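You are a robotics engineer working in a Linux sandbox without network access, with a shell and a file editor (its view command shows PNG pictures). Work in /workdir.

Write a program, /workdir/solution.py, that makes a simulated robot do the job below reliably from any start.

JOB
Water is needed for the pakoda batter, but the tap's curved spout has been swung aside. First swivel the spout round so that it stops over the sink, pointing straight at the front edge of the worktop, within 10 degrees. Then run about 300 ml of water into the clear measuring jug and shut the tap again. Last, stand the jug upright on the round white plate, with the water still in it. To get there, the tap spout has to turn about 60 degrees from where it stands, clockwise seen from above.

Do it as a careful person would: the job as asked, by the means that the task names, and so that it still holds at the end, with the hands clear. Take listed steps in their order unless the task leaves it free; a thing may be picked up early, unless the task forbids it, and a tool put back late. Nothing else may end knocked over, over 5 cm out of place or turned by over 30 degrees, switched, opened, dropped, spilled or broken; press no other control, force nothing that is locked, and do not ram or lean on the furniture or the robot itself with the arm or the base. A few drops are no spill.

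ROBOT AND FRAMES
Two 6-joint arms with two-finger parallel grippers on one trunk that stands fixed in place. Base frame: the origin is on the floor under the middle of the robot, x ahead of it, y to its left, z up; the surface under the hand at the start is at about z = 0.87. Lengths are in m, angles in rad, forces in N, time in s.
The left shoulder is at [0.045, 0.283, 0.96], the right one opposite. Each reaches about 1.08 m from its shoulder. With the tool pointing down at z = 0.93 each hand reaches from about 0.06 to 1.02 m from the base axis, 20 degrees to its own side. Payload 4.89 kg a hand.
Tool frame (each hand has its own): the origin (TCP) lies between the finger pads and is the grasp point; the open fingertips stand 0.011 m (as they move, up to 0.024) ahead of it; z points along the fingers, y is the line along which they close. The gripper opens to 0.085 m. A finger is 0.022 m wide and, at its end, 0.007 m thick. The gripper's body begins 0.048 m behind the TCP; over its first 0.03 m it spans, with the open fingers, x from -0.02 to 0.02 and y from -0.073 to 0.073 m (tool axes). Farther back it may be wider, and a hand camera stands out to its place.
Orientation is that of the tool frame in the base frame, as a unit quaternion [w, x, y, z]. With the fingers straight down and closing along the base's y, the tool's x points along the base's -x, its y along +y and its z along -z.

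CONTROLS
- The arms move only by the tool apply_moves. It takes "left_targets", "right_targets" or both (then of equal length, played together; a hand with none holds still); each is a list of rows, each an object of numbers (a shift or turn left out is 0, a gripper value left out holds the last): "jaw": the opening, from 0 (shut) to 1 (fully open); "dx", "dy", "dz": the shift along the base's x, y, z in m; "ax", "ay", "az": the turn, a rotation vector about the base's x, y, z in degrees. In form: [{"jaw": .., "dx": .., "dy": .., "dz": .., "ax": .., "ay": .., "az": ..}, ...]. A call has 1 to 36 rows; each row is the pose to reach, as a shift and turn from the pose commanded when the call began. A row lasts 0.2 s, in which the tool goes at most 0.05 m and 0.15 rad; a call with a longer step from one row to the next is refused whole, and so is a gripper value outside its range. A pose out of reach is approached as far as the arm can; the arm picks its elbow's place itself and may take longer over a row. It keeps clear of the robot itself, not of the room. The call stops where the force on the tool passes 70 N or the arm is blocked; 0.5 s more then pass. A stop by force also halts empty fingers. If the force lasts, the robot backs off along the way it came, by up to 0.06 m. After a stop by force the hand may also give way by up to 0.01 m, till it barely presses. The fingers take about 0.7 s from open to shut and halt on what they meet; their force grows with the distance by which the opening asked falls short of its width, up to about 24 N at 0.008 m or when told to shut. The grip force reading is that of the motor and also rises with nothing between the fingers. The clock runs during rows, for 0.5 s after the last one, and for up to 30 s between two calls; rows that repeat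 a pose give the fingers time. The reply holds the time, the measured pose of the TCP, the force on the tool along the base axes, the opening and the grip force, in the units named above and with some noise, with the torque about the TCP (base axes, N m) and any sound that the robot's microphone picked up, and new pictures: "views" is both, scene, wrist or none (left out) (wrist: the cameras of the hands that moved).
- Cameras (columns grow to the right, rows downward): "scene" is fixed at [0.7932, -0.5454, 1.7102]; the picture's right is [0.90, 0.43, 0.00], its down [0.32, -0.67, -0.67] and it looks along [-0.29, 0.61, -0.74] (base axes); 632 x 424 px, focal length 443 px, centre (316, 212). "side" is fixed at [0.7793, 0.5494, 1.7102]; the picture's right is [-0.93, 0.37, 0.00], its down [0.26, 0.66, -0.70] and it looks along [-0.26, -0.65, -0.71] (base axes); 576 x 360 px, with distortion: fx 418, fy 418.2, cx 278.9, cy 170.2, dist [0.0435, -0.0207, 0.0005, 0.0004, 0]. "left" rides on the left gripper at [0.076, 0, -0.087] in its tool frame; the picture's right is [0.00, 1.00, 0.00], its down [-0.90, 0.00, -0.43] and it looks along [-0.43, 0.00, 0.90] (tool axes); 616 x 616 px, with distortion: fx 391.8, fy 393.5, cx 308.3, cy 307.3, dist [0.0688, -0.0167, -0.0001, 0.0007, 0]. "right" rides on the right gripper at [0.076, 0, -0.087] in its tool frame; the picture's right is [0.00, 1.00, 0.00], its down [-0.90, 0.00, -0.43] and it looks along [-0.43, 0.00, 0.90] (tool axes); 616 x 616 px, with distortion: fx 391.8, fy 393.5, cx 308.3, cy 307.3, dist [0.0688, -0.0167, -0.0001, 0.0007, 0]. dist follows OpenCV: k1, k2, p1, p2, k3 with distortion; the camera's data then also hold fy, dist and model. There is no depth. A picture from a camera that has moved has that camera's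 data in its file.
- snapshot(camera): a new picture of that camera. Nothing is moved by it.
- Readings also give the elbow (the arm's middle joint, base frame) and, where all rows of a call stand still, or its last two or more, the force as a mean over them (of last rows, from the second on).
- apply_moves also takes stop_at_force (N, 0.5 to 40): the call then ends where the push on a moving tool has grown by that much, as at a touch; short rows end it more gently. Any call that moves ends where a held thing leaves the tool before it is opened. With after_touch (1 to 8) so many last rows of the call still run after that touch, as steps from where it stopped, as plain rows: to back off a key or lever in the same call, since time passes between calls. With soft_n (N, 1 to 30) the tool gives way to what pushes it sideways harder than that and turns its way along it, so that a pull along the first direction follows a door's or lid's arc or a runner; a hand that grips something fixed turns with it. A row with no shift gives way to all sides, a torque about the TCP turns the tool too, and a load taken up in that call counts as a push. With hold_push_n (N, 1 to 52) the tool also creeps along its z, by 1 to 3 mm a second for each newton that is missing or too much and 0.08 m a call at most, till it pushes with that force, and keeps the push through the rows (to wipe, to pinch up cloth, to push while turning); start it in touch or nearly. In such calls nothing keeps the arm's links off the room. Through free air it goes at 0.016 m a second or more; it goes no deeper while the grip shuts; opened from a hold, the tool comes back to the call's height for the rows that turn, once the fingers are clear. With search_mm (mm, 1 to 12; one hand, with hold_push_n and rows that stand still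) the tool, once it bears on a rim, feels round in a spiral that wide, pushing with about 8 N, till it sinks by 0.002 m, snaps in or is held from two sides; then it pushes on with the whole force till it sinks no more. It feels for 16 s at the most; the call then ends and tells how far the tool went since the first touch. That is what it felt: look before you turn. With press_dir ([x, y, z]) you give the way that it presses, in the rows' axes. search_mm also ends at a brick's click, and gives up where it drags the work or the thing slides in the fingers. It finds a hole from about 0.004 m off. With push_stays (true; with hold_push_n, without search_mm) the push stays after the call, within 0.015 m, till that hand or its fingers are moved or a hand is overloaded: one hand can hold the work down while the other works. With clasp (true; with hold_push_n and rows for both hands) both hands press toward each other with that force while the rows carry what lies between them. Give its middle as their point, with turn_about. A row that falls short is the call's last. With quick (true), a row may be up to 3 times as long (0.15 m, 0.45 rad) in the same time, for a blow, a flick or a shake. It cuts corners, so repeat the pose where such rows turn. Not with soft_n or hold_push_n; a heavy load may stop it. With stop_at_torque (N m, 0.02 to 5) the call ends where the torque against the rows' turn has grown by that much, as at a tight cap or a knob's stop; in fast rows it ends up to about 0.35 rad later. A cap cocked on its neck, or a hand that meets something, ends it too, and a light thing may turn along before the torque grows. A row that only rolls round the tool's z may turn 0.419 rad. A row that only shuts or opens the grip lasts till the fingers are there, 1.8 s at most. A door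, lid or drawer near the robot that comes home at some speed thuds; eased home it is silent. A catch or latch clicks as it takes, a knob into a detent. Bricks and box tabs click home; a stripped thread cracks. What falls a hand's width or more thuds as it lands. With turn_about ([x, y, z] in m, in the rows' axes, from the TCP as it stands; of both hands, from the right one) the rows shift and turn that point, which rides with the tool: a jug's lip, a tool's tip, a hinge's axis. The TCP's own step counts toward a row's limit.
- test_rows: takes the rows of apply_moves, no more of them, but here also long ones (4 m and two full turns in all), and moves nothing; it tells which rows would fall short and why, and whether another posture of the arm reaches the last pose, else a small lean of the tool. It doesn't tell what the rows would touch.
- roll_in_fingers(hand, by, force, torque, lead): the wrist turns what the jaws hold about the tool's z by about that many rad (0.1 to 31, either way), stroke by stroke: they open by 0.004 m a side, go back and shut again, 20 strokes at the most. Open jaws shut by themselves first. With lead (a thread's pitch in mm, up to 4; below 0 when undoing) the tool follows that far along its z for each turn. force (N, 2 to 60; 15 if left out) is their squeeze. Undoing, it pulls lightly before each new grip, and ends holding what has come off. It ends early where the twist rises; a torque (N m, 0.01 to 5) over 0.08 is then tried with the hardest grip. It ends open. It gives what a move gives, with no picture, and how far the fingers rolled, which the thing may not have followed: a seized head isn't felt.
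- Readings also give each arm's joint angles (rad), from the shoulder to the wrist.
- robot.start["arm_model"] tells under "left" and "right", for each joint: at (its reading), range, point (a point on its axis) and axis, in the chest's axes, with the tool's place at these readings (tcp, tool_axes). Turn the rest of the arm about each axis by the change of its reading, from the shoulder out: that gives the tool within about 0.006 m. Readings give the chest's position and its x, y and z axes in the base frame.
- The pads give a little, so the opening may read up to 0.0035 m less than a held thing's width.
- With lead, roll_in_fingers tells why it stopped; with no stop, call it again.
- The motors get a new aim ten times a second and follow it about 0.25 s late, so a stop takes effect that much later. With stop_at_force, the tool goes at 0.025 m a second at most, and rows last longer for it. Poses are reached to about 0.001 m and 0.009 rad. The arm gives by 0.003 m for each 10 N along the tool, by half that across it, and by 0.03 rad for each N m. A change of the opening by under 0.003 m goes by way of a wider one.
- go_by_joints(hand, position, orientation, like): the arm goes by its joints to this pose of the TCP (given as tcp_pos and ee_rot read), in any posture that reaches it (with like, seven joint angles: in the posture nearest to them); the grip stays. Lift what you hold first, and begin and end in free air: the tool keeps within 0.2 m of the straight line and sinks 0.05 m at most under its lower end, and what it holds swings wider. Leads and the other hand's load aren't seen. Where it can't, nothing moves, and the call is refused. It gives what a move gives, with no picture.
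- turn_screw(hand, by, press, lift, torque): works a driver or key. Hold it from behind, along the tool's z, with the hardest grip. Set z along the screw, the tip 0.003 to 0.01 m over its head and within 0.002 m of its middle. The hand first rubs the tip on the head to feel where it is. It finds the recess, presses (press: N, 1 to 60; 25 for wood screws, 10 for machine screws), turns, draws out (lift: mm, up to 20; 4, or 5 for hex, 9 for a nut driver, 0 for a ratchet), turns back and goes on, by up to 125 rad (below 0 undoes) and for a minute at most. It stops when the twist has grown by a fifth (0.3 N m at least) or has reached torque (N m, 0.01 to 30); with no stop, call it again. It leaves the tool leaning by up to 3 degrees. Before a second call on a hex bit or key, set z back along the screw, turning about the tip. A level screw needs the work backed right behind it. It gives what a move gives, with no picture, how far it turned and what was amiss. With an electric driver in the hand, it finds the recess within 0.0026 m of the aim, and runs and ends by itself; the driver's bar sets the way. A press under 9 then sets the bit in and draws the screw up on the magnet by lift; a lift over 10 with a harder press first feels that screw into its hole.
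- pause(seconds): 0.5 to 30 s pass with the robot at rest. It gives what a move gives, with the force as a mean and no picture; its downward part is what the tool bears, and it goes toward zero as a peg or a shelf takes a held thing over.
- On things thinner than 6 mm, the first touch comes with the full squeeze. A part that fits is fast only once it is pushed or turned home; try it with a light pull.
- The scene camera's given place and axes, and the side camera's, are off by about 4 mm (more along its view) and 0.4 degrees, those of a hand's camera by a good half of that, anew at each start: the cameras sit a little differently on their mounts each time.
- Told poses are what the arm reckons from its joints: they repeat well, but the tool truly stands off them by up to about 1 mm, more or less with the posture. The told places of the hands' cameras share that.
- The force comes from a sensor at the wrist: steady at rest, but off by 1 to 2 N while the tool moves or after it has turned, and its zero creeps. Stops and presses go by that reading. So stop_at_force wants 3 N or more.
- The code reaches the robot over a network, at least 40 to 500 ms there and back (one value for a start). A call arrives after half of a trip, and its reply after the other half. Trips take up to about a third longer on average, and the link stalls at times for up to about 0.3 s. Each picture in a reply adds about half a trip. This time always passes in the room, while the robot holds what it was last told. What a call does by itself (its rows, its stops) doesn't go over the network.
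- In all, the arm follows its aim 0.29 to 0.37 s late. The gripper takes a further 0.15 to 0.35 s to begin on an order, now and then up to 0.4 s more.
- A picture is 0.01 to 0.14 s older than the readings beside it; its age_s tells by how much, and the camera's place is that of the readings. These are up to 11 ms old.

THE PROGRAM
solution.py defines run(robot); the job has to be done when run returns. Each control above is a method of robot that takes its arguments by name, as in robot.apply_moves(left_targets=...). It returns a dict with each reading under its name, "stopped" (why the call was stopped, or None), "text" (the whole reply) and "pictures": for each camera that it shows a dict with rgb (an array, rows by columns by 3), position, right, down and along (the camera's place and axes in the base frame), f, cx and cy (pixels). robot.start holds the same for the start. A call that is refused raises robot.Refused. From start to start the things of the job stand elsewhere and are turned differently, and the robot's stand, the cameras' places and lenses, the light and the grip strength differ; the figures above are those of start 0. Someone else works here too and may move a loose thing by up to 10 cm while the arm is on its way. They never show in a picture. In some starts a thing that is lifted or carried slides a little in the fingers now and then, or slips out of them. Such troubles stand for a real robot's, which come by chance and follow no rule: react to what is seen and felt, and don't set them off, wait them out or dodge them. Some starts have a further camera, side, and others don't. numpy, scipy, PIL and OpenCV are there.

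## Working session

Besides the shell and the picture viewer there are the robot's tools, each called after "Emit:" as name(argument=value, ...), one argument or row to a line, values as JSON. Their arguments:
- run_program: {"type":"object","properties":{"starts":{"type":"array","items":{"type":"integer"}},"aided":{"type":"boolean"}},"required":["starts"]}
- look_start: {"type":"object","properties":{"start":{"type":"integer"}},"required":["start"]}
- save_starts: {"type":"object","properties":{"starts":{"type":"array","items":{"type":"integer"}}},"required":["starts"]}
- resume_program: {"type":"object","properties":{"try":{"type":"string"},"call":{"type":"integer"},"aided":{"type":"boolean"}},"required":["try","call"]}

Start 0 reads:
time_s: 0.0
left_tcp_pos: [0.4055, 0.2459, 1.264]
left_ee_rot: [0.0, 0.0, 1.0, 0.0]
left_ft_force: [0.0, 0.0, 0.0]
left_ft_torque: [0.0, 0.0, 0.0]
left_gripper_width: 0.0853
left_finger_force: 0.1
left_joint angles: [0.112, -0.251, 0.0, 1.471, 1.222, 1.571, 0.112]
left_elbow: [-0.0459, 0.4251, 1.3719]
right_tcp_pos: [0.353, -0.1612, 1.3103]
right_ee_rot: [0.0, 0.0, 1.0, 0.001]
right_ft_force: [0.0, 0.0, 0.0]
right_ft_torque: [0.0, 0.0, 0.0]
right_gripper_width: 0.0853
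right_finger_force: 0.1
right_joint angles: [0.372, -0.199, 0.0, 1.304, 1.108, 1.569, 0.372]
right_elbow: [-0.0201, -0.4441, 1.3769]
chest position: [0.0001, 0.0, 0.9598]
chest axes: [[1.0, 0.0, 0.0], [0.0, 1.0, 0.0], [0.0, 0.0, 1.0]]
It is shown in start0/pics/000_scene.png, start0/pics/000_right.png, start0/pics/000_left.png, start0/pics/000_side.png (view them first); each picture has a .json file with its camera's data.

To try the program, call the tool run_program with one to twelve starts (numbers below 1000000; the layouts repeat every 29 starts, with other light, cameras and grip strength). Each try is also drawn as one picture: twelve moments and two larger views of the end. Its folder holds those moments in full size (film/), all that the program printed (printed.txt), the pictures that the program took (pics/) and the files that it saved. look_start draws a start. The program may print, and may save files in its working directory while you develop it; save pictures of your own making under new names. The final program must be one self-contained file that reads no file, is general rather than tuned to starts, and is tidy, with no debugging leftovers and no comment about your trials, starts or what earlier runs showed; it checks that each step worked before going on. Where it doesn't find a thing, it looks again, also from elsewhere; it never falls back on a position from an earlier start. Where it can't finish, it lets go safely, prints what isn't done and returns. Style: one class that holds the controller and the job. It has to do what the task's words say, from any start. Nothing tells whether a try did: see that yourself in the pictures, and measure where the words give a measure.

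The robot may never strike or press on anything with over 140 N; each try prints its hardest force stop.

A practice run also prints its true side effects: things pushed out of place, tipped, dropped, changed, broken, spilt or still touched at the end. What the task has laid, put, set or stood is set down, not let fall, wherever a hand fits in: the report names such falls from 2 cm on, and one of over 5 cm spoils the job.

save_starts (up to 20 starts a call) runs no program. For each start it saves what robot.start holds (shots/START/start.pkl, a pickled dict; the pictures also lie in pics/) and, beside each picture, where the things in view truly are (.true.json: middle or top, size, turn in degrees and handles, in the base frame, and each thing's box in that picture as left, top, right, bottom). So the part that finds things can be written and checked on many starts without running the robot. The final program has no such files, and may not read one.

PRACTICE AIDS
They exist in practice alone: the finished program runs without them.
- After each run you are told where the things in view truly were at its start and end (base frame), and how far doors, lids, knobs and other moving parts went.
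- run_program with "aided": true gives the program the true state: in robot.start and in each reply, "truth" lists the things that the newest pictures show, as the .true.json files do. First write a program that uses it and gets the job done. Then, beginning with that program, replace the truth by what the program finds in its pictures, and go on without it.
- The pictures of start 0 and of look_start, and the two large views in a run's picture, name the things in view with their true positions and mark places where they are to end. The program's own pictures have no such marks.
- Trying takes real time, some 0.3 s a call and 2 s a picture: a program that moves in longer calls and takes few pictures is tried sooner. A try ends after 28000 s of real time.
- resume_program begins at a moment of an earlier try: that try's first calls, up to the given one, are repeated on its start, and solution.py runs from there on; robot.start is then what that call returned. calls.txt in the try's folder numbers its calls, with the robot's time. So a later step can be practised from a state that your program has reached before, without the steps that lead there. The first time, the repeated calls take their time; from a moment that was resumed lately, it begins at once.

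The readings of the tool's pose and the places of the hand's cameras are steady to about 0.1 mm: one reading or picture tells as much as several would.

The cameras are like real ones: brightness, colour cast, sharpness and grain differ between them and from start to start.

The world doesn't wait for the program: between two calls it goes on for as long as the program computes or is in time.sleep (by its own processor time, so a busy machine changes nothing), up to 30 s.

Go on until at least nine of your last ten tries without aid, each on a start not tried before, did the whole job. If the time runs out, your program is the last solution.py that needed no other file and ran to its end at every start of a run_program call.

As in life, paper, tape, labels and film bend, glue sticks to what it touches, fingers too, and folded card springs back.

```bash
cd /workdir; ls -laR . | head -50; cat start0/pics/*.json; nproc; free -g; python3 -c "import cv2, scipy, numpy; print(cv2.__version__, scipy.__version__, numpy.__version__)"; pip list 2>/dev/null
```

```text
.:
total 16
drwxr-xr-x  4 agent agent 4096 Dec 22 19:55 .
drwxr-xr-x 22 root  root  4096 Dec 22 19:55 ..
drwxr-xr-x  2 agent agent 4096 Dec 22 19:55 pics
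drwxr-xr-x  3 agent agent 4096 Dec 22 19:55 start0

./pics:
total 8
drwxr-xr-x 2 agent agent 4096 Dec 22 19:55 .
drwxr-xr-x 4 agent agent 4096 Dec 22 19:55 ..

./start0:
total 12
drwxr-xr-x 3 agent agent 4096 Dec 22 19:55 .
drwxr-xr-x 4 agent agent 4096 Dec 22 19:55 ..
drwxr-xr-x 2 agent agent 4096 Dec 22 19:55 pics

./start0/pics:
total 1680
drwxr-xr-x 2 agent agent   4096 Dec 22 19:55 .
drwxr-xr-x 3 agent agent   4096 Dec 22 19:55 ..
-rw-r--r-- 1 agent agent    276 Jan  1  1970 000_left.json
-rw-r--r-- 1 agent agent 456480 Jan  1  1970 000_left.png
-rw-r--r-- 1 agent agent    275 Jan  1  1970 000_right.json
-rw-r--r-- 1 agent agent 484446 Jan  1  1970 000_right.png
-rw-r--r-- 1 agent agent    198 Jan  1  1970 000_scene.json
-rw-r--r-- 1 agent agent 457486 Jan  1  1970 000_scene.png
-rw-r--r-- 1 agent agent    274 Jan  1  1970 000_side.json
-rw-r--r-- 1 agent agent 286899 Jan  1  1970 000_side.png
{"position": [0.3293, 0.2464, 1.3513], "right": [-0.0001, 1.0, -0.0009], "down": [0.9024, 0.0004, 0.4309], "along": [0.4309, -0.0008, -0.9024], "f": 391.8, "cx": 308.3, "cy": 307.3, "fy": 393.5, "dist": [0.0688, -0.0167, -0.0001, 0.0007, 0], "model": "radial", "age_s": 0.031}{"position": [0.2775, -0.1615, 1.3971], "right": [0.0005, 1.0, 0.0014], "down": [0.9022, -0.0011, 0.4313], "along": [0.4313, 0.0011, -0.9022], "f": 391.8, "cx": 308.3, "cy": 307.3, "fy": 393.5, "dist": [0.0688, -0.0167, -0.0001, 0.0007, 0], "model": "radial", "age_s": 0.023}{"position": [0.7932, -0.5454, 1.7102], "right": [0.9017, 0.4324, 0.0], "down": [0.3203, -0.6679, -0.6718], "along": [-0.2905, 0.6057, -0.7407], "f": 442.9, "cx": 316.0, "cy": 212.0, "age_s": 0.026}{"position": [0.7793, 0.5494, 1.7102], "right": [-0.9293, 0.3694, 0.0], "down": [0.2622, 0.6598, -0.7042], "along": [-0.2601, -0.6544, -0.71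], "f": 418.0, "cx": 278.9, "cy": 170.2, "fy": 418.2, "dist": [0.0435, -0.0207, 0.0005, 0.0004, 0], "model": "radial", "age_s": 0.029}2
               total        used        free      shared  buff/cache   available
Mem:               3           0           3           0           0           3
Swap:              0           0           0
4.12.0 1.16.1 2.3.5
```

View /workdir/start0/pics/000_scene.png

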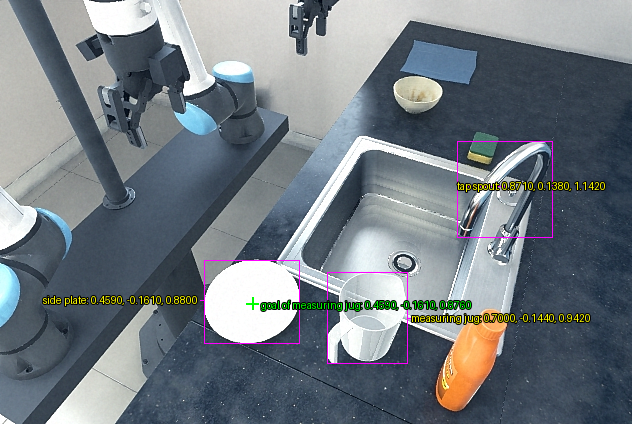

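View /workdir/start0/pics/000_right.png

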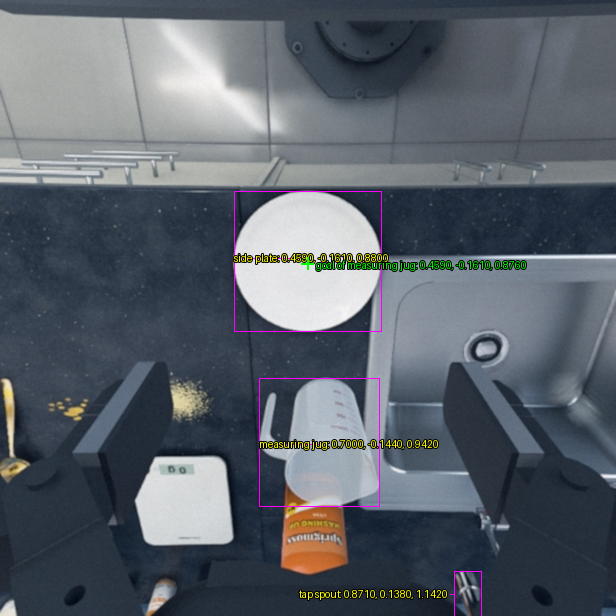

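View /workdir/start0/pics/000_left.png

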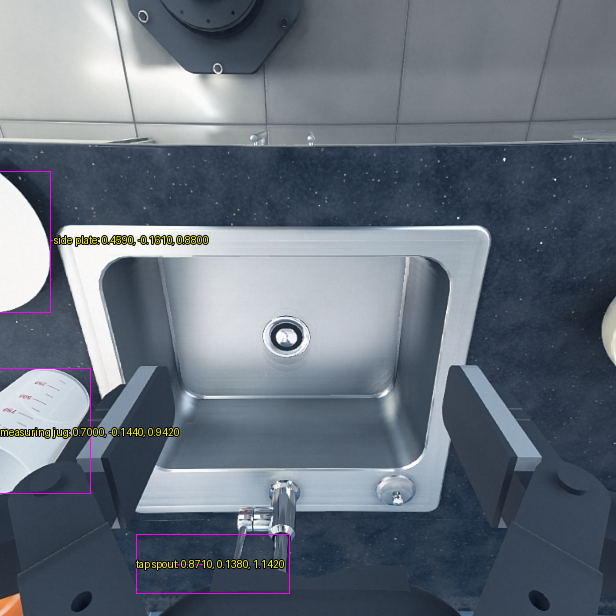

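View /workdir/start0/pics/000_side.png

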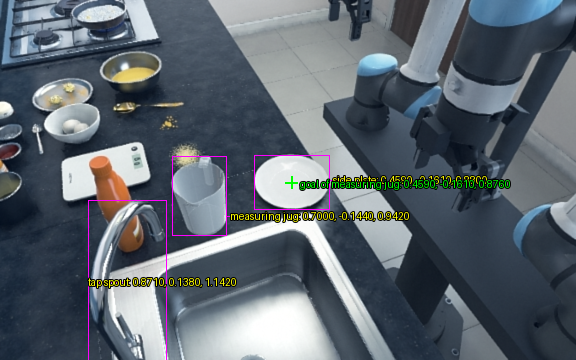

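Emit:
save_starts(
  starts=[0,1,2,3,4,5,6,7,8,9,10,11,12,13,14,15,16,17,18,19],
)

```text
shots/0: start.pkl, pics/000_scene.true.json, pics/000_right.true.json, pics/000_left.true.json, pics/000_side.true.json
shots/1: start.pkl, pics/000_scene.true.json, pics/000_right.true.json, pics/000_left.true.json, pics/000_side.true.json
shots/2: start.pkl, pics/000_scene.true.json, pics/000_right.true.json, pics/000_left.true.json, pics/000_side.true.json
shots/3: start.pkl, pics/000_scene.true.json, pics/000_right.true.json, pics/000_left.true.json, pics/000_side.true.json
shots/4: start.pkl, pics/000_scene.true.json, pics/000_right.true.json, pics/000_left.true.json, pics/000_side.true.json
shots/5: start.pkl, pics/000_scene.true.json, pics/000_right.true.json, pics/000_left.true.json, pics/000_side.true.json
shots/6: start.pkl, pics/000_scene.true.json, pics/000_right.true.json, pics/000_left.true.json, pics/000_side.true.json
shots/7: start.pkl, pics/000_scene.true.json, pics/000_right.true.json, pics/000_left.true.json, pics/000_side.true.json
shots/8: start.pkl, pics/000_scene.true.json, pics/000_right.true.json, pics/000_left.true.json, pics/000_side.true.json
shots/9: start.pkl, pics/000_scene.true.json, pics/000_right.true.json, pics/000_left.true.json, pics/000_side.true.json
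shots/10: start.pkl, pics/000_scene.true.json, pics/000_right.true.json, pics/000_left.true.json, pics/000_side.true.json
shots/11: start.pkl, pics/000_scene.true.json, pics/000_right.true.json, pics/000_left.true.json, pics/000_side.true.json
shots/12: start.pkl, pics/000_scene.true.json, pics/000_right.true.json, pics/000_left.true.json, pics/000_side.true.json
shots/13: start.pkl, pics/000_scene.true.json, pics/000_right.true.json, pics/000_left.true.json, pics/000_side.true.json
shots/14: start.pkl, pics/000_scene.true.json, pics/000_right.true.json, pics/000_left.true.json, pics/000_side.true.json
shots/15: start.pkl, pics/000_scene.true.json, pics/000_right.true.json, pics/000_left.true.json, pics/000_side.true.json
shots/16: start.pkl, pics/000_scene.true.json, pics/000_right.true.json, pics/000_left.true.json, pics/000_side.true.json
shots/17: start.pkl, pics/000_scene.true.json, pics/000_right.true.json, pics/000_left.true.json, pics/000_side.true.json
shots/18: start.pkl, pics/000_scene.true.json, pics/000_right.true.json, pics/000_left.true.json, pics/000_side.true.json
shots/19: start.pkl, pics/000_scene.true.json, pics/000_right.true.json, pics/000_left.true.json, pics/000_side.true.json
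```

Emit:
save_starts(
  starts=[20,21,22,23,24,25,26,27,28],
)

```text
shots/20: start.pkl, pics/000_scene.true.json, pics/000_right.true.json, pics/000_left.true.json, pics/000_side.true.json
shots/21: start.pkl, pics/000_scene.true.json, pics/000_right.true.json, pics/000_left.true.json, pics/000_side.true.json
shots/22: start.pkl, pics/000_scene.true.json, pics/000_right.true.json, pics/000_left.true.json, pics/000_side.true.json
shots/23: start.pkl, pics/000_scene.true.json, pics/000_right.true.json, pics/000_left.true.json, pics/000_side.true.json
shots/24: start.pkl, pics/000_scene.true.json, pics/000_right.true.json, pics/000_left.true.json, pics/000_side.true.json
shots/25: start.pkl, pics/000_scene.true.json, pics/000_right.true.json, pics/000_left.true.json, pics/000_side.true.json
shots/26: start.pkl, pics/000_scene.true.json, pics/000_right.true.json, pics/000_left.true.json, pics/000_side.true.json
shots/27: start.pkl, pics/000_scene.true.json, pics/000_right.true.json, pics/000_left.true.json, pics/000_side.true.json
shots/28: start.pkl, pics/000_scene.true.json, pics/000_right.true.json, pics/000_left.true.json, pics/000_side.true.json
```

```bash
cd /workdir; ls shots/0 shots/0/pics shots/1/pics pics; for f in shots/0/pics/*.true.json; do echo $f; cat $f; echo; done; python3 -c "
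import pickle
d=pickle.load(open('shots/0/start.pkl','rb'))
for k,v in d.items():
    if k=='pictures':
        for c,p in v.items(): print(c,{a:(b if a!='rgb' else b.shape) for a,b in p.items()})
    else: print(k,v)
"
```

```text
pics:

shots/0:
pics
start.pkl

shots/0/pics:
000_left.json
000_left.png
000_left.true.json
000_right.json
000_right.png
000_right.true.json
000_scene.json
000_scene.png
000_scene.true.json
000_side.json
000_side.png
000_side.true.json

shots/1/pics:
000_left.json
000_left.png
000_left.true.json
000_right.json
000_right.png
000_right.true.json
000_scene.json
000_scene.png
000_scene.true.json
000_side.json
000_side.png
000_side.true.json
shots/0/pics/000_left.true.json
{"time_s": 0.0, "things": [{"name": "tap spout", "centre": [0.871, 0.138, 1.142], "handles": [[0.815, 0.041, 1.106]], "moves": "turns", "axis": [0.0, 0.0, 1.0], "pivot": [0.91, 0.205, 0.962], "now": 60.0, "shut_open": [0.0, 60.0], "box": [136, 534, 289, 593]}, {"name": "measuring jug", "centre": [0.7, -0.144, 0.942], "size": [0.173, 0.12, 0.145], "yaw": -113.0, "tilt": 0, "foot_top_z": [0.87, 1.015], "handles": [[0.668, -0.218, 0.95]], "box": [-4, 368, 90, 493]}, {"name": "side plate", "top": [0.459, -0.161, 0.876], "size": [0.117, 0.117], "yaw": 0.0}, {"name": "side plate", "centre": [0.459, -0.161, 0.88], "size": [0.2, 0.197, 0.02], "yaw": 0.0, "tilt": 0, "foot_top_z": [0.87, 0.89], "box": [-3, 171, 50, 312]}]}
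shots/0/pics/000_right.true.json
{"time_s": 0.0, "things": [{"name": "tap spout", "centre": [0.871, 0.138, 1.142], "handles": [[0.815, 0.041, 1.106]], "moves": "turns", "axis": [0.0, 0.0, 1.0], "pivot": [0.91, 0.205, 0.962], "now": 60.0, "shut_open": [0.0, 60.0], "box": [454, 571, 481, 619]}, {"name": "measuring jug", "centre": [0.7, -0.144, 0.942], "size": [0.173, 0.12, 0.145], "yaw": -113.0, "tilt": 0, "foot_top_z": [0.87, 1.015], "handles": [[0.668, -0.218, 0.95]], "box": [259, 378, 379, 506]}, {"name": "side plate", "top": [0.459, -0.161, 0.876], "size": [0.117, 0.117], "yaw": 0.0}, {"name": "side plate", "centre": [0.459, -0.161, 0.88], "size": [0.2, 0.197, 0.02], "yaw": 0.0, "tilt": 0, "foot_top_z": [0.87, 0.89], "box": [234, 191, 381, 331]}]}
shots/0/pics/000_scene.true.json
{"time_s": 0.0, "things": [{"name": "tap spout", "centre": [0.871, 0.138, 1.142], "handles": [[0.815, 0.041, 1.106]], "moves": "turns", "axis": [0.0, 0.0, 1.0], "pivot": [0.91, 0.205, 0.962], "now": 60.0, "shut_open": [0.0, 60.0], "box": [457, 141, 552, 237]}, {"name": "measuring jug", "centre": [0.7, -0.144, 0.942], "size": [0.173, 0.12, 0.145], "yaw": -113.0, "tilt": 0, "foot_top_z": [0.87, 1.015], "handles": [[0.668, -0.218, 0.95]], "box": [327, 272, 407, 363]}, {"name": "side plate", "top": [0.459, -0.161, 0.876], "size": [0.117, 0.117], "yaw": 0.0}, {"name": "side plate", "centre": [0.459, -0.161, 0.88], "size": [0.2, 0.197, 0.02], "yaw": 0.0, "tilt": 0, "foot_top_z": [0.87, 0.89], "box": [204, 260, 299, 343]}]}
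shots/0/pics/000_side.true.json
{"time_s": 0.0, "things": [{"name": "tap spout", "centre": [0.871, 0.138, 1.142], "handles": [[0.815, 0.041, 1.106]], "moves": "turns", "axis": [0.0, 0.0, 1.0], "pivot": [0.91, 0.205, 0.962], "now": 60.0, "shut_open": [0.0, 60.0], "box": [88, 200, 166, 362]}, {"name": "measuring jug", "centre": [0.7, -0.144, 0.942], "size": [0.173, 0.12, 0.145], "yaw": -113.0, "tilt": 0, "foot_top_z": [0.87, 1.015], "handles": [[0.668, -0.218, 0.95]], "box": [172, 156, 226, 235]}, {"name": "side plate", "top": [0.459, -0.161, 0.876], "size": [0.117, 0.117], "yaw": 0.0}, {"name": "side plate", "centre": [0.459, -0.161, 0.88], "size": [0.2, 0.197, 0.02], "yaw": 0.0, "tilt": 0, "foot_top_z": [0.87, 0.89], "box": [254, 155, 329, 209]}]}
stopped None
text time_s: 0.0
left_tcp_pos: [0.4055, 0.2459, 1.264]
left_ee_rot: [0.0, 0.0, 1.0, 0.0]
left_ft_force: [0.0, 0.0, 0.0]
left_ft_torque: [0.0, 0.0, 0.0]
left_gripper_width: 0.0853
left_finger_force: 0.1
left_joint angles: [0.112, -0.251, 0.0, 1.471, 1.222, 1.571, 0.112]
left_elbow: [-0.0459, 0.4251, 1.3719]
right_tcp_pos: [0.353, -0.1612, 1.3103]
right_ee_rot: [0.0, 0.0, 1.0, 0.001]
right_ft_force: [0.0, 0.0, 0.0]
right_ft_torque: [0.0, 0.0, 0.0]
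right_gripper_width: 0.0853
right_finger_force: 0.1
right_joint angles: [0.372, -0.199, 0.0, 1.304, 1.108, 1.569, 0.372]
right_elbow: [-0.0201, -0.4441, 1.3769]
chest position: [0.0001, 0.0, 0.9598]
chest axes: [[1.0, 0.0, 0.0], [0.0, 1.0, 0.0], [0.0, 0.0, 1.0]]
time_s 0.0
left_tcp_pos [0.4055, 0.2459, 1.264]
left_ee_rot [0.0, 0.0, 1.0, 0.0]
left_ft_force [0.0, 0.0, 0.0]
left_ft_torque [0.0, 0.0, 0.0]
left_gripper_width 0.0853
left_finger_force 0.1
left_joint angles [0.112, -0.251, 0.0, 1.471, 1.222, 1.571, 0.112]
left_elbow [-0.0459, 0.4251, 1.3719]
right_tcp_pos [0.353, -0.1612, 1.3103]
right_ee_rot [0.0, 0.0, 1.0, 0.001]
right_ft_force [0.0, 0.0, 0.0]
right_ft_torque [0.0, 0.0, 0.0]
right_gripper_width 0.0853
right_finger_force 0.1
right_joint angles [0.372, -0.199, 0.0, 1.304, 1.108, 1.569, 0.372]
right_elbow [-0.0201, -0.4441, 1.3769]
chest position [0.0001, 0.0, 0.9598]
chest axes [[1.0, 0.0, 0.0], [0.0, 1.0, 0.0], [0.0, 0.0, 1.0]]
scene {'position': array([ 0.7932, -0.5454,  1.7102]), 'right': array([0.9017, 0.4324, 0.    ]), 'down': array([ 0.3203, -0.6679, -0.6718]), 'along': array([-0.2905,  0.6057, -0.7407]), 'f': 442.9, 'cx': 316.0, 'cy': 212.0, 'age_s': 0.026, 'rgb': (424, 632, 3)}
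right {'position': array([ 0.2775, -0.1615,  1.3971]), 'right': array([5.0e-04, 1.0e+00, 1.4e-03]), 'down': array([ 0.9022, -0.0011,  0.4313]), 'along': array([ 0.4313,  0.0011, -0.9022]), 'f': 391.8, 'cx': 308.3, 'cy': 307.3, 'fy': 393.5, 'dist': array([ 0.0688, -0.0167, -0.0001,  0.0007,  0.    ]), 'model': 'radial', 'age_s': 0.023, 'rgb': (616, 616, 3)}
left {'position': array([0.3293, 0.2464, 1.3513]), 'right': array([-1.e-04,  1.e+00, -9.e-04]), 'down': array([9.024e-01, 4.000e-04, 4.309e-01]), 'along': array([ 4.309e-01, -8.000e-04, -9.024e-01]), 'f': 391.8, 'cx': 308.3, 'cy': 307.3, 'fy': 393.5, 'dist': array([ 0.0688, -0.0167, -0.0001,  0.0007,  0.    ]), 'model': 'radial', 'age_s': 0.031, 'rgb': (616, 616, 3)}
side {'position': array([0.7793, 0.5494, 1.7102]), 'right': array([-0.9293,  0.3694,  0.    ]), 'down': array([ 0.2622,  0.6598, -0.7042]), 'along': array([-0.2601, -0.6544, -0.71  ]), 'f': 418.0, 'cx': 278.9, 'cy': 170.2, 'fy': 418.2, 'dist': array([ 0.0435, -0.0207,  0.0005,  0.0004,  0.    ]), 'model': 'radial', 'age_s': 0.029, 'rgb': (360, 576, 3)}
arm_model {'left': {'at': [0.1124, -0.25115, 0.0, 1.47201, 1.22121, 1.5701, 0.11257], 'range': [[-2.96706, 2.96706], [-1.65806, 1.95477], [0.0, 0.0], [0.03491, 2.86234], [-1.15192, 4.76475], [-2.96706, 2.96706], [-3.05433, 3.05433]], 'point': [[0.06, 0.42, 0.0], [0.0445, 0.2829, 0.0], [0.0445, 0.2829, 0.0], [-0.0457, 0.4249, 0.4117], [0.3202, 0.3836, 0.546], [0.306, 0.2574, 0.546], [0.4054, 0.2461, 0.4461]], 'axis': [[0.0, 0.0, -1.0], [0.1122, 0.9937, 0.0], [0.0, 0.0, 0.0], [0.1122, 0.9937, 0.0], [-0.1122, -0.9937, 0.0], [0.9937, -0.1122, 0.0003], [-0.0002, 0.0006, 1.0]], 'slides': [False, False, False, False, False, False, False], 'tcp': [0.4054, 0.246, 0.304], 'tool_axes': [[-1.0, -0.0001, -0.0002], [-0.0001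, 1.0, -0.0006], [0.0002, -0.0006, -1.0]]}, 'right': {'at': [0.3721, -0.19809, 0.0, 1.30446, 1.10759, 1.56888, 0.37245], 'range': [[-2.96706, 2.96706], [-1.65806, 1.95477], [0.0, 0.0], [0.03491, 2.86234], [-1.15192, 4.76475], [-2.96706, 2.96706], [-3.05433, 3.05433]], 'point': [[0.06, -0.42, 0.0], [0.0098, -0.2914, 0.0], [0.0098, -0.2914, 0.0], [-0.0205, -0.4439, 0.4167], [0.306, -0.3165, 0.5923], [0.2599, -0.1981, 0.5923], [0.353, -0.1616, 0.4924]], 'axis': [[0.0, 0.0, 1.0], [-0.3636, 0.9315, 0.0], [0.0, 0.0, 0.0], [-0.3636, 0.9315, 0.0], [0.3636, -0.9315, 0.0], [-0.9315, -0.3636, -0.0011], [0.0004, 0.0021, -1.0]], 'slides': [False, False, False, False, False, False, False], 'tcp': [0.3531, -0.1613, 0.3503], 'tool_axes': [[-1.0, 0.0004, -0.0004], [0.0004, 1.0, 0.0021], [0.0004, 0.0021, -1.0]]}}
```

```bash
cd /workdir; cat > tab.py <<'E'
import pickle, json, glob, numpy as np
for s in range(29):
    d=pickle.load(open(f'shots/{s}/start.pkl','rb'))
    T={}
    for f in glob.glob(f'shots/{s}/pics/*.true.json'):
        for t in json.load(open(f))['things']:
            if 'centre' in t: T[t['name']]=t
    sp=T.get('tap spout'); j=T.get('measuring jug'); p=T.get('side plate')
    print(s, list(d['pictures']), [k for k in T if k not in('tap spout','measuring jug','side plate')])
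    print('   sp',sp and (sp['pivot'],sp['handles'],sp['now'],sp['shut_open'],sp['centre']))
    print('   jug',j and (j['centre'],j['size'],j['yaw'],j['handles'],j['foot_top_z']))
    print('   pl',p and (p['centre'],p['size']), 'L',d['left_tcp_pos'],'R',d['right_tcp_pos'], d['chest position'])
E
python3 tab.py
python3 - <<'E'
import pickle, numpy as np, cv2
for k,(a,b) in enumerate([(0,9),(9,18),(18,29)]):
    ims=[]
    for s in range(a,b):
        d=pickle.load(open(f'/workdir/shots/{s}/start.pkl','rb'))
        im=cv2.resize(d['pictures']['scene']['rgb'][...,::-1].copy(),(632,424))
        cv2.putText(im,str(s),(10,30),0,1,(0,0,255),2)
        ims.append(im)
    while len(ims)%3: ims.append(np.zeros_like(ims[0]))
    cv2.imwrite(f'/workdir/m{k}.png',np.vstack([np.hstack(ims[i:i+3]) for i in range(0,len(ims),3)]))
E
```

```text
0 ['scene', 'right', 'left', 'side'] []
   sp ([0.91, 0.205, 0.962], [[0.815, 0.041, 1.106]], 60.0, [0.0, 60.0], [0.871, 0.138, 1.142])
   jug ([0.7, -0.144, 0.942], [0.173, 0.12, 0.145], -113.0, [[0.668, -0.218, 0.95]], [0.87, 1.015])
   pl ([0.459, -0.161, 0.88], [0.2, 0.197, 0.02]) L [0.4055, 0.2459, 1.264] R [0.353, -0.1612, 1.3103] [0.0001, 0.0, 0.9598]
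1 ['scene', 'right', 'left', 'side'] []
   sp ([0.91, 0.155, 0.962], [[0.815, -0.009, 1.106]], 60.0, [0.0, 60.0], [0.871, 0.088, 1.142])
   jug ([0.7, -0.191, 0.942], [0.173, 0.12, 0.145], 180.0, [[0.62, -0.191, 0.95]], [0.87, 1.015])
   pl ([0.487, -0.199, 0.88], [0.2, 0.197, 0.02]) L [0.3658, 0.1287, 1.2812] R [0.4306, -0.1994, 1.2645] [-0.0002, 0.0, 0.9601]
2 ['scene', 'right', 'left', 'side'] []
   sp ([0.96, 0.155, 0.962], [[0.865, -0.009, 1.106]], 60.0, [0.0, 60.0], [0.921, 0.088, 1.142])
   jug ([0.793, -0.197, 0.942], [0.173, 0.12, 0.145], -102.0, [[0.776, -0.276, 0.95]], [0.87, 1.015])
   pl None L [0.5143, 0.2231, 1.2155] R [0.3408, -0.1855, 1.3238] [0.0001, 0.0001, 0.9599]
3 ['scene', 'right', 'left', 'side'] ['lid', 'bottle of washing-up liquid']
   sp ([0.86, 0.205, 0.962], [[0.765, 0.041, 1.106]], 60.0, [0.0, 60.0], [0.821, 0.138, 1.142])
   jug ([0.691, -0.183, 0.942], [0.173, 0.12, 0.145], 153.0, [[0.619, -0.146, 0.95]], [0.87, 1.015])
   pl ([0.423, -0.151, 0.88], [0.2, 0.197, 0.02]) L [0.3534, 0.1605, 1.3164] R [0.5055, -0.2409, 1.2163] [-0.0, -0.0002, 0.9601]
4 ['scene', 'right', 'left', 'side'] []
   sp ([0.86, 0.205, 0.962], [[0.765, 0.041, 1.106]], 60.0, [0.0, 60.0], [0.821, 0.138, 1.142])
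   jug ([0.696, -0.151, 0.942], [0.173, 0.12, 0.145], -177.0, [[0.616, -0.156, 0.95]], [0.87, 1.015])
   pl ([0.45, -0.16, 0.88], [0.2, 0.197, 0.02]) L [0.4831, 0.2839, 1.2434] R [0.3689, -0.1205, 1.2806] [-0.0002, 0.0001, 0.9599]
5 ['scene', 'right', 'left', 'side'] []
   sp ([0.96, 0.155, 0.962], [[0.865, -0.009, 1.106]], 60.0, [0.0, 60.0], [0.921, 0.088, 1.142])
   jug ([0.785, -0.185, 0.942], [0.173, 0.12, 0.145], -147.0, [[0.718, -0.229, 0.95]], [0.87, 1.015])
   pl ([0.503, -0.211, 0.88], [0.2, 0.197, 0.02]) L [0.4426, 0.1703, 1.2565] R [0.4193, -0.222, 1.2742] [-0.0001, 0.0, 0.9601]
6 ['scene', 'right', 'left', 'side'] []
   sp ([0.96, 0.255, 0.962], [[0.865, 0.091, 1.106]], 60.0, [0.0, 60.0], [0.921, 0.188, 1.142])
   jug ([0.763, -0.096, 0.942], [0.173, 0.12, 0.145], 165.0, [[0.685, -0.075, 0.95]], [0.87, 1.015])
   pl None L [0.4749, 0.2984, 1.2519] R [0.3652, -0.1307, 1.3132] [-0.0002, -0.0001, 0.96]
7 ['scene', 'right', 'left', 'side'] []
   sp ([0.91, 0.155, 0.962], [[0.815, -0.009, 1.106]], 60.0, [0.0, 60.0], [0.871, 0.088, 1.142])
   jug ([0.722, -0.187, 0.942], [0.173, 0.12, 0.145], 1.0, [[0.802, -0.185, 0.95]], [0.87, 1.015])
   pl None L [0.357, 0.1527, 1.3168] R [0.34, -0.1875, 1.3105] [0.0002, -0.0002, 0.9599]
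8 ['scene', 'right', 'left', 'side'] []
   sp ([0.91, 0.255, 0.962], [[0.815, 0.091, 1.106]], 60.0, [0.0, 60.0], [0.871, 0.188, 1.142])
   jug ([0.727, -0.084, 0.942], [0.173, 0.12, 0.145], -103.0, [[0.709, -0.163, 0.95]], [0.87, 1.015])
   pl ([0.5, -0.11, 0.88], [0.2, 0.197, 0.02]) L [0.3466, 0.1752, 1.3192] R [0.3803, -0.0754, 1.2658] [-0.0, 0.0001, 0.96]
9 ['scene', 'right', 'left', 'side'] []
   sp ([0.86, 0.205, 0.962], [[0.765, 0.041, 1.106]], 60.0, [0.0, 60.0], [0.821, 0.138, 1.142])
   jug ([0.688, -0.158, 0.942], [0.173, 0.12, 0.145], 96.0, [[0.68, -0.078, 0.95]], [0.87, 1.015])
   pl ([0.45, -0.16, 0.88], [0.2, 0.197, 0.02]) L [0.4441, 0.1652, 1.2562] R [0.3684, -0.1203, 1.2639] [-0.0001, -0.0003, 0.96]
10 ['scene', 'right', 'left', 'side'] []
   sp ([0.91, 0.155, 0.962], [[0.815, -0.009, 1.106]], 60.0, [0.0, 60.0], [0.871, 0.088, 1.142])
   jug ([0.729, -0.221, 0.942], [0.173, 0.12, 0.145], 91.0, [[0.727, -0.141, 0.95]], [0.87, 1.015])
   pl ([0.478, -0.219, 0.88], [0.2, 0.197, 0.02]) L [0.3678, 0.1257, 1.2989] R [0.4341, -0.1919, 1.2385] [0.0001, 0.0002, 0.96]
11 ['scene', 'right', 'left', 'side'] []
   sp ([0.91, 0.205, 0.962], [[0.815, 0.041, 1.106]], 60.0, [0.0, 60.0], [0.871, 0.138, 1.142])
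   jug ([0.743, -0.154, 0.942], [0.173, 0.12, 0.145], -75.0, [[0.763, -0.232, 0.95]], [0.87, 1.015])
   pl ([0.529, -0.16, 0.88], [0.2, 0.197, 0.02]) L [0.3642, 0.134, 1.2717] R [0.4543, -0.1363, 1.2379] [-0.0001, -0.0001, 0.96]
12 ['scene', 'right', 'left', 'side'] []
   sp ([0.91, 0.155, 0.962], [[0.815, -0.009, 1.106]], 60.0, [0.0, 60.0], [0.871, 0.088, 1.142])
   jug ([0.715, -0.198, 0.942], [0.173, 0.12, 0.145], -61.0, [[0.754, -0.268, 0.95]], [0.87, 1.015])
   pl ([0.455, -0.202, 0.88], [0.2, 0.197, 0.02]) L [0.4229, 0.2147, 1.2717] R [0.3563, -0.1541, 1.2704] [-0.0001, 0.0001, 0.9601]
13 ['scene', 'right', 'left', 'side'] []
   sp ([0.86, 0.155, 0.962], [[0.765, -0.009, 1.106]], 60.0, [0.0, 60.0], [0.821, 0.088, 1.142])
   jug ([0.684, -0.182, 0.942], [0.173, 0.12, 0.145], -25.0, [[0.757, -0.216, 0.95]], [0.87, 1.015])
   pl ([0.427, -0.201, 0.88], [0.2, 0.197, 0.02]) L [0.4434, 0.169, 1.2531] R [0.3393, -0.1883, 1.3096] [-0.0001, 0.0001, 0.9601]
14 ['scene', 'right', 'left', 'side'] []
   sp ([0.91, 0.205, 0.962], [[0.815, 0.041, 1.106]], 60.0, [0.0, 60.0], [0.871, 0.138, 1.142])
   jug ([0.687, -0.162, 0.942], [0.173, 0.12, 0.145], -100.0, [[0.673, -0.241, 0.95]], [0.87, 1.015])
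   pl ([0.5, -0.16, 0.88], [0.2, 0.197, 0.02]) L [0.4192, 0.2207, 1.2783] R [0.4419, -0.1721, 1.216] [0.0, -0.0, 0.96]
15 ['scene', 'right', 'left', 'side'] []
   sp ([0.86, 0.155, 0.962], [[0.765, -0.009, 1.106]], 60.0, [0.0, 60.0], [0.821, 0.088, 1.142])
   jug ([0.686, -0.206, 0.942], [0.173, 0.12, 0.145], -57.0, [[0.729, -0.274, 0.95]], [0.87, 1.015])
   pl ([0.454, -0.196, 0.88], [0.2, 0.197, 0.02]) L [0.351, 0.1652, 1.2862] R [0.3629, -0.1372, 1.3013] [-0.0, 0.0001, 0.9601]
16 ['scene', 'right', 'left', 'side'] []
   sp ([0.91, 0.155, 0.962], [[0.815, -0.009, 1.106]], 60.0, [0.0, 60.0], [0.871, 0.088, 1.142])
   jug ([0.74, -0.213, 0.942], [0.173, 0.12, 0.145], -144.0, [[0.675, -0.26, 0.95]], [0.87, 1.015])
   pl ([0.466, -0.205, 0.88], [0.2, 0.197, 0.02]) L [0.4482, 0.1555, 1.215] R [0.3667, -0.1255, 1.2711] [-0.0002, -0.0001, 0.96]
17 ['scene', 'right', 'left', 'side'] ['lid']
   sp ([0.91, 0.205, 0.962], [[0.815, 0.041, 1.106]], 60.0, [0.0, 60.0], [0.871, 0.138, 1.142])
   jug ([0.698, -0.161, 0.942], [0.173, 0.12, 0.145], 4.0, [[0.778, -0.155, 0.95]], [0.87, 1.015])
   pl ([0.469, -0.155, 0.88], [0.2, 0.197, 0.02]) L [0.4297, 0.2002, 1.2624] R [0.4549, -0.1325, 1.2158] [-0.0001, 0.0001, 0.96]
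18 ['scene', 'right', 'left', 'side'] []
   sp ([0.86, 0.255, 0.962], [[0.765, 0.091, 1.106]], 60.0, [0.0, 60.0], [0.821, 0.188, 1.142])
   jug ([0.696, -0.084, 0.942], [0.173, 0.12, 0.145], 178.0, [[0.616, -0.08, 0.95]], [0.87, 1.015])
   pl ([0.399, -0.122, 0.88], [0.2, 0.197, 0.02]) L [0.4039, 0.249, 1.2739] R [0.3769, -0.093, 1.276] [-0.0001, 0.0001, 0.96]
19 ['scene', 'right', 'left', 'side'] ['lid']
   sp ([0.86, 0.205, 0.962], [[0.765, 0.041, 1.106]], 60.0, [0.0, 60.0], [0.821, 0.138, 1.142])
   jug ([0.66, -0.173, 0.942], [0.173, 0.12, 0.145], -15.0, [[0.738, -0.194, 0.95]], [0.87, 1.015])
   pl ([0.403, -0.143, 0.88], [0.2, 0.197, 0.02]) L [0.3443, 0.1789, 1.3329] R [0.4271, -0.2058, 1.2478] [-0.0, -0.0, 0.96]
20 ['scene', 'right', 'left', 'side'] []
   sp ([0.86, 0.155, 0.962], [[0.765, -0.009, 1.106]], 60.0, [0.0, 60.0], [0.821, 0.088, 1.142])
   jug ([0.685, -0.196, 0.942], [0.173, 0.12, 0.145], -141.0, [[0.622, -0.247, 0.95]], [0.87, 1.015])
   pl ([0.416, -0.203, 0.88], [0.2, 0.197, 0.02]) L [0.4469, 0.1607, 1.2456] R [0.3663, -0.1291, 1.2724] [0.0001, -0.0001, 0.96]
21 ['scene', 'right', 'left', 'side'] []
   sp ([0.86, 0.255, 0.962], [[0.765, 0.091, 1.106]], 60.0, [0.0, 60.0], [0.821, 0.188, 1.142])
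   jug ([0.692, -0.091, 0.942], [0.173, 0.12, 0.145], 146.0, [[0.625, -0.046, 0.95]], [0.87, 1.015])
   pl ([0.45, -0.11, 0.88], [0.2, 0.197, 0.02]) L [0.4303, 0.1999, 1.2528] R [0.3729, -0.1074, 1.2701] [-0.0001, -0.0001, 0.9599]
22 ['scene', 'right', 'left', 'side'] []
   sp ([0.91, 0.155, 0.962], [[0.815, -0.009, 1.106]], 60.0, [0.0, 60.0], [0.871, 0.088, 1.142])
   jug ([0.674, -0.209, 0.942], [0.173, 0.12, 0.145], -87.0, [[0.678, -0.289, 0.95]], [0.87, 1.015])
   pl ([0.473, -0.204, 0.88], [0.2, 0.197, 0.02]) L [0.3663, 0.1279, 1.3221] R [0.4472, -0.1577, 1.2162] [0.0, -0.0001, 0.9599]
23 ['scene', 'right', 'left', 'side'] []
   sp ([0.91, 0.205, 0.962], [[0.815, 0.041, 1.106]], 60.0, [0.0, 60.0], [0.871, 0.138, 1.142])
   jug ([0.72, -0.184, 0.942], [0.173, 0.12, 0.145], -90.0, [[0.72, -0.264, 0.95]], [0.87, 1.015])
   pl ([0.521, -0.161, 0.88], [0.2, 0.197, 0.02]) L [0.4934, 0.2662, 1.247] R [0.3671, -0.1258, 1.2727] [0.0001, 0.0001, 0.96]
24 ['scene', 'right', 'left', 'side'] []
   sp ([0.96, 0.155, 0.962], [[0.865, -0.009, 1.106]], 60.0, [0.0, 60.0], [0.921, 0.088, 1.142])
   jug ([0.777, -0.172, 0.942], [0.173, 0.12, 0.145], -16.0, [[0.854, -0.195, 0.95]], [0.87, 1.015])
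   pl ([0.55, -0.21, 0.88], [0.2, 0.197, 0.02]) L [0.364, 0.1328, 1.2723] R [0.4394, -0.1777, 1.2556] [0.0, 0.0001, 0.9601]
25 ['scene', 'right', 'left', 'side'] ['lid']
   sp ([0.86, 0.255, 0.962], [[0.765, 0.091, 1.106]], 60.0, [0.0, 60.0], [0.821, 0.188, 1.142])
   jug ([0.672, -0.149, 0.942], [0.173, 0.12, 0.145], 174.0, [[0.592, -0.141, 0.95]], [0.87, 1.015])
   pl ([0.45, -0.11, 0.88], [0.2, 0.197, 0.02]) L [0.3953, 0.2613, 1.289] R [0.4456, -0.1614, 1.2381] [0.0002, -0.0, 0.9598]
26 ['scene', 'right', 'left', 'side'] []
   sp ([0.91, 0.205, 0.962], [[0.815, 0.041, 1.106]], 60.0, [0.0, 60.0], [0.871, 0.138, 1.142])
   jug ([0.642, -0.18, 0.942], [0.173, 0.12, 0.145], -84.0, [[0.651, -0.259, 0.95]], [0.87, 1.015])
   pl ([0.442, -0.164, 0.88], [0.2, 0.197, 0.02]) L [0.4092, 0.2391, 1.2609] R [0.3613, -0.1417, 1.2801] [-0.0, -0.0, 0.96]
27 ['scene', 'right', 'left', 'side'] []
   sp ([0.91, 0.155, 0.962], [[0.815, -0.009, 1.106]], 60.0, [0.0, 60.0], [0.871, 0.088, 1.142])
   jug ([0.745, -0.225, 0.942], [0.173, 0.12, 0.145], -111.0, [[0.716, -0.3, 0.95]], [0.87, 1.015])
   pl ([0.5, -0.21, 0.88], [0.2, 0.197, 0.02]) L [0.4435, 0.168, 1.2447] R [0.3535, -0.16, 1.2885] [-0.0001, 0.0, 0.9599]
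28 ['scene', 'right', 'left', 'side'] []
   sp ([0.91, 0.205, 0.962], [[0.815, 0.041, 1.106]], 60.0, [0.0, 60.0], [0.871, 0.138, 1.142])
   jug ([0.727, -0.136, 0.942], [0.173, 0.12, 0.145], 105.0, [[0.706, -0.059, 0.95]], [0.87, 1.015])
   pl ([0.5, -0.16, 0.88], [0.2, 0.197, 0.02]) L [0.3335, 0.1982, 1.3192] R [0.3668, -0.1258, 1.2947] [-0.0001, 0.0, 0.9599]
```

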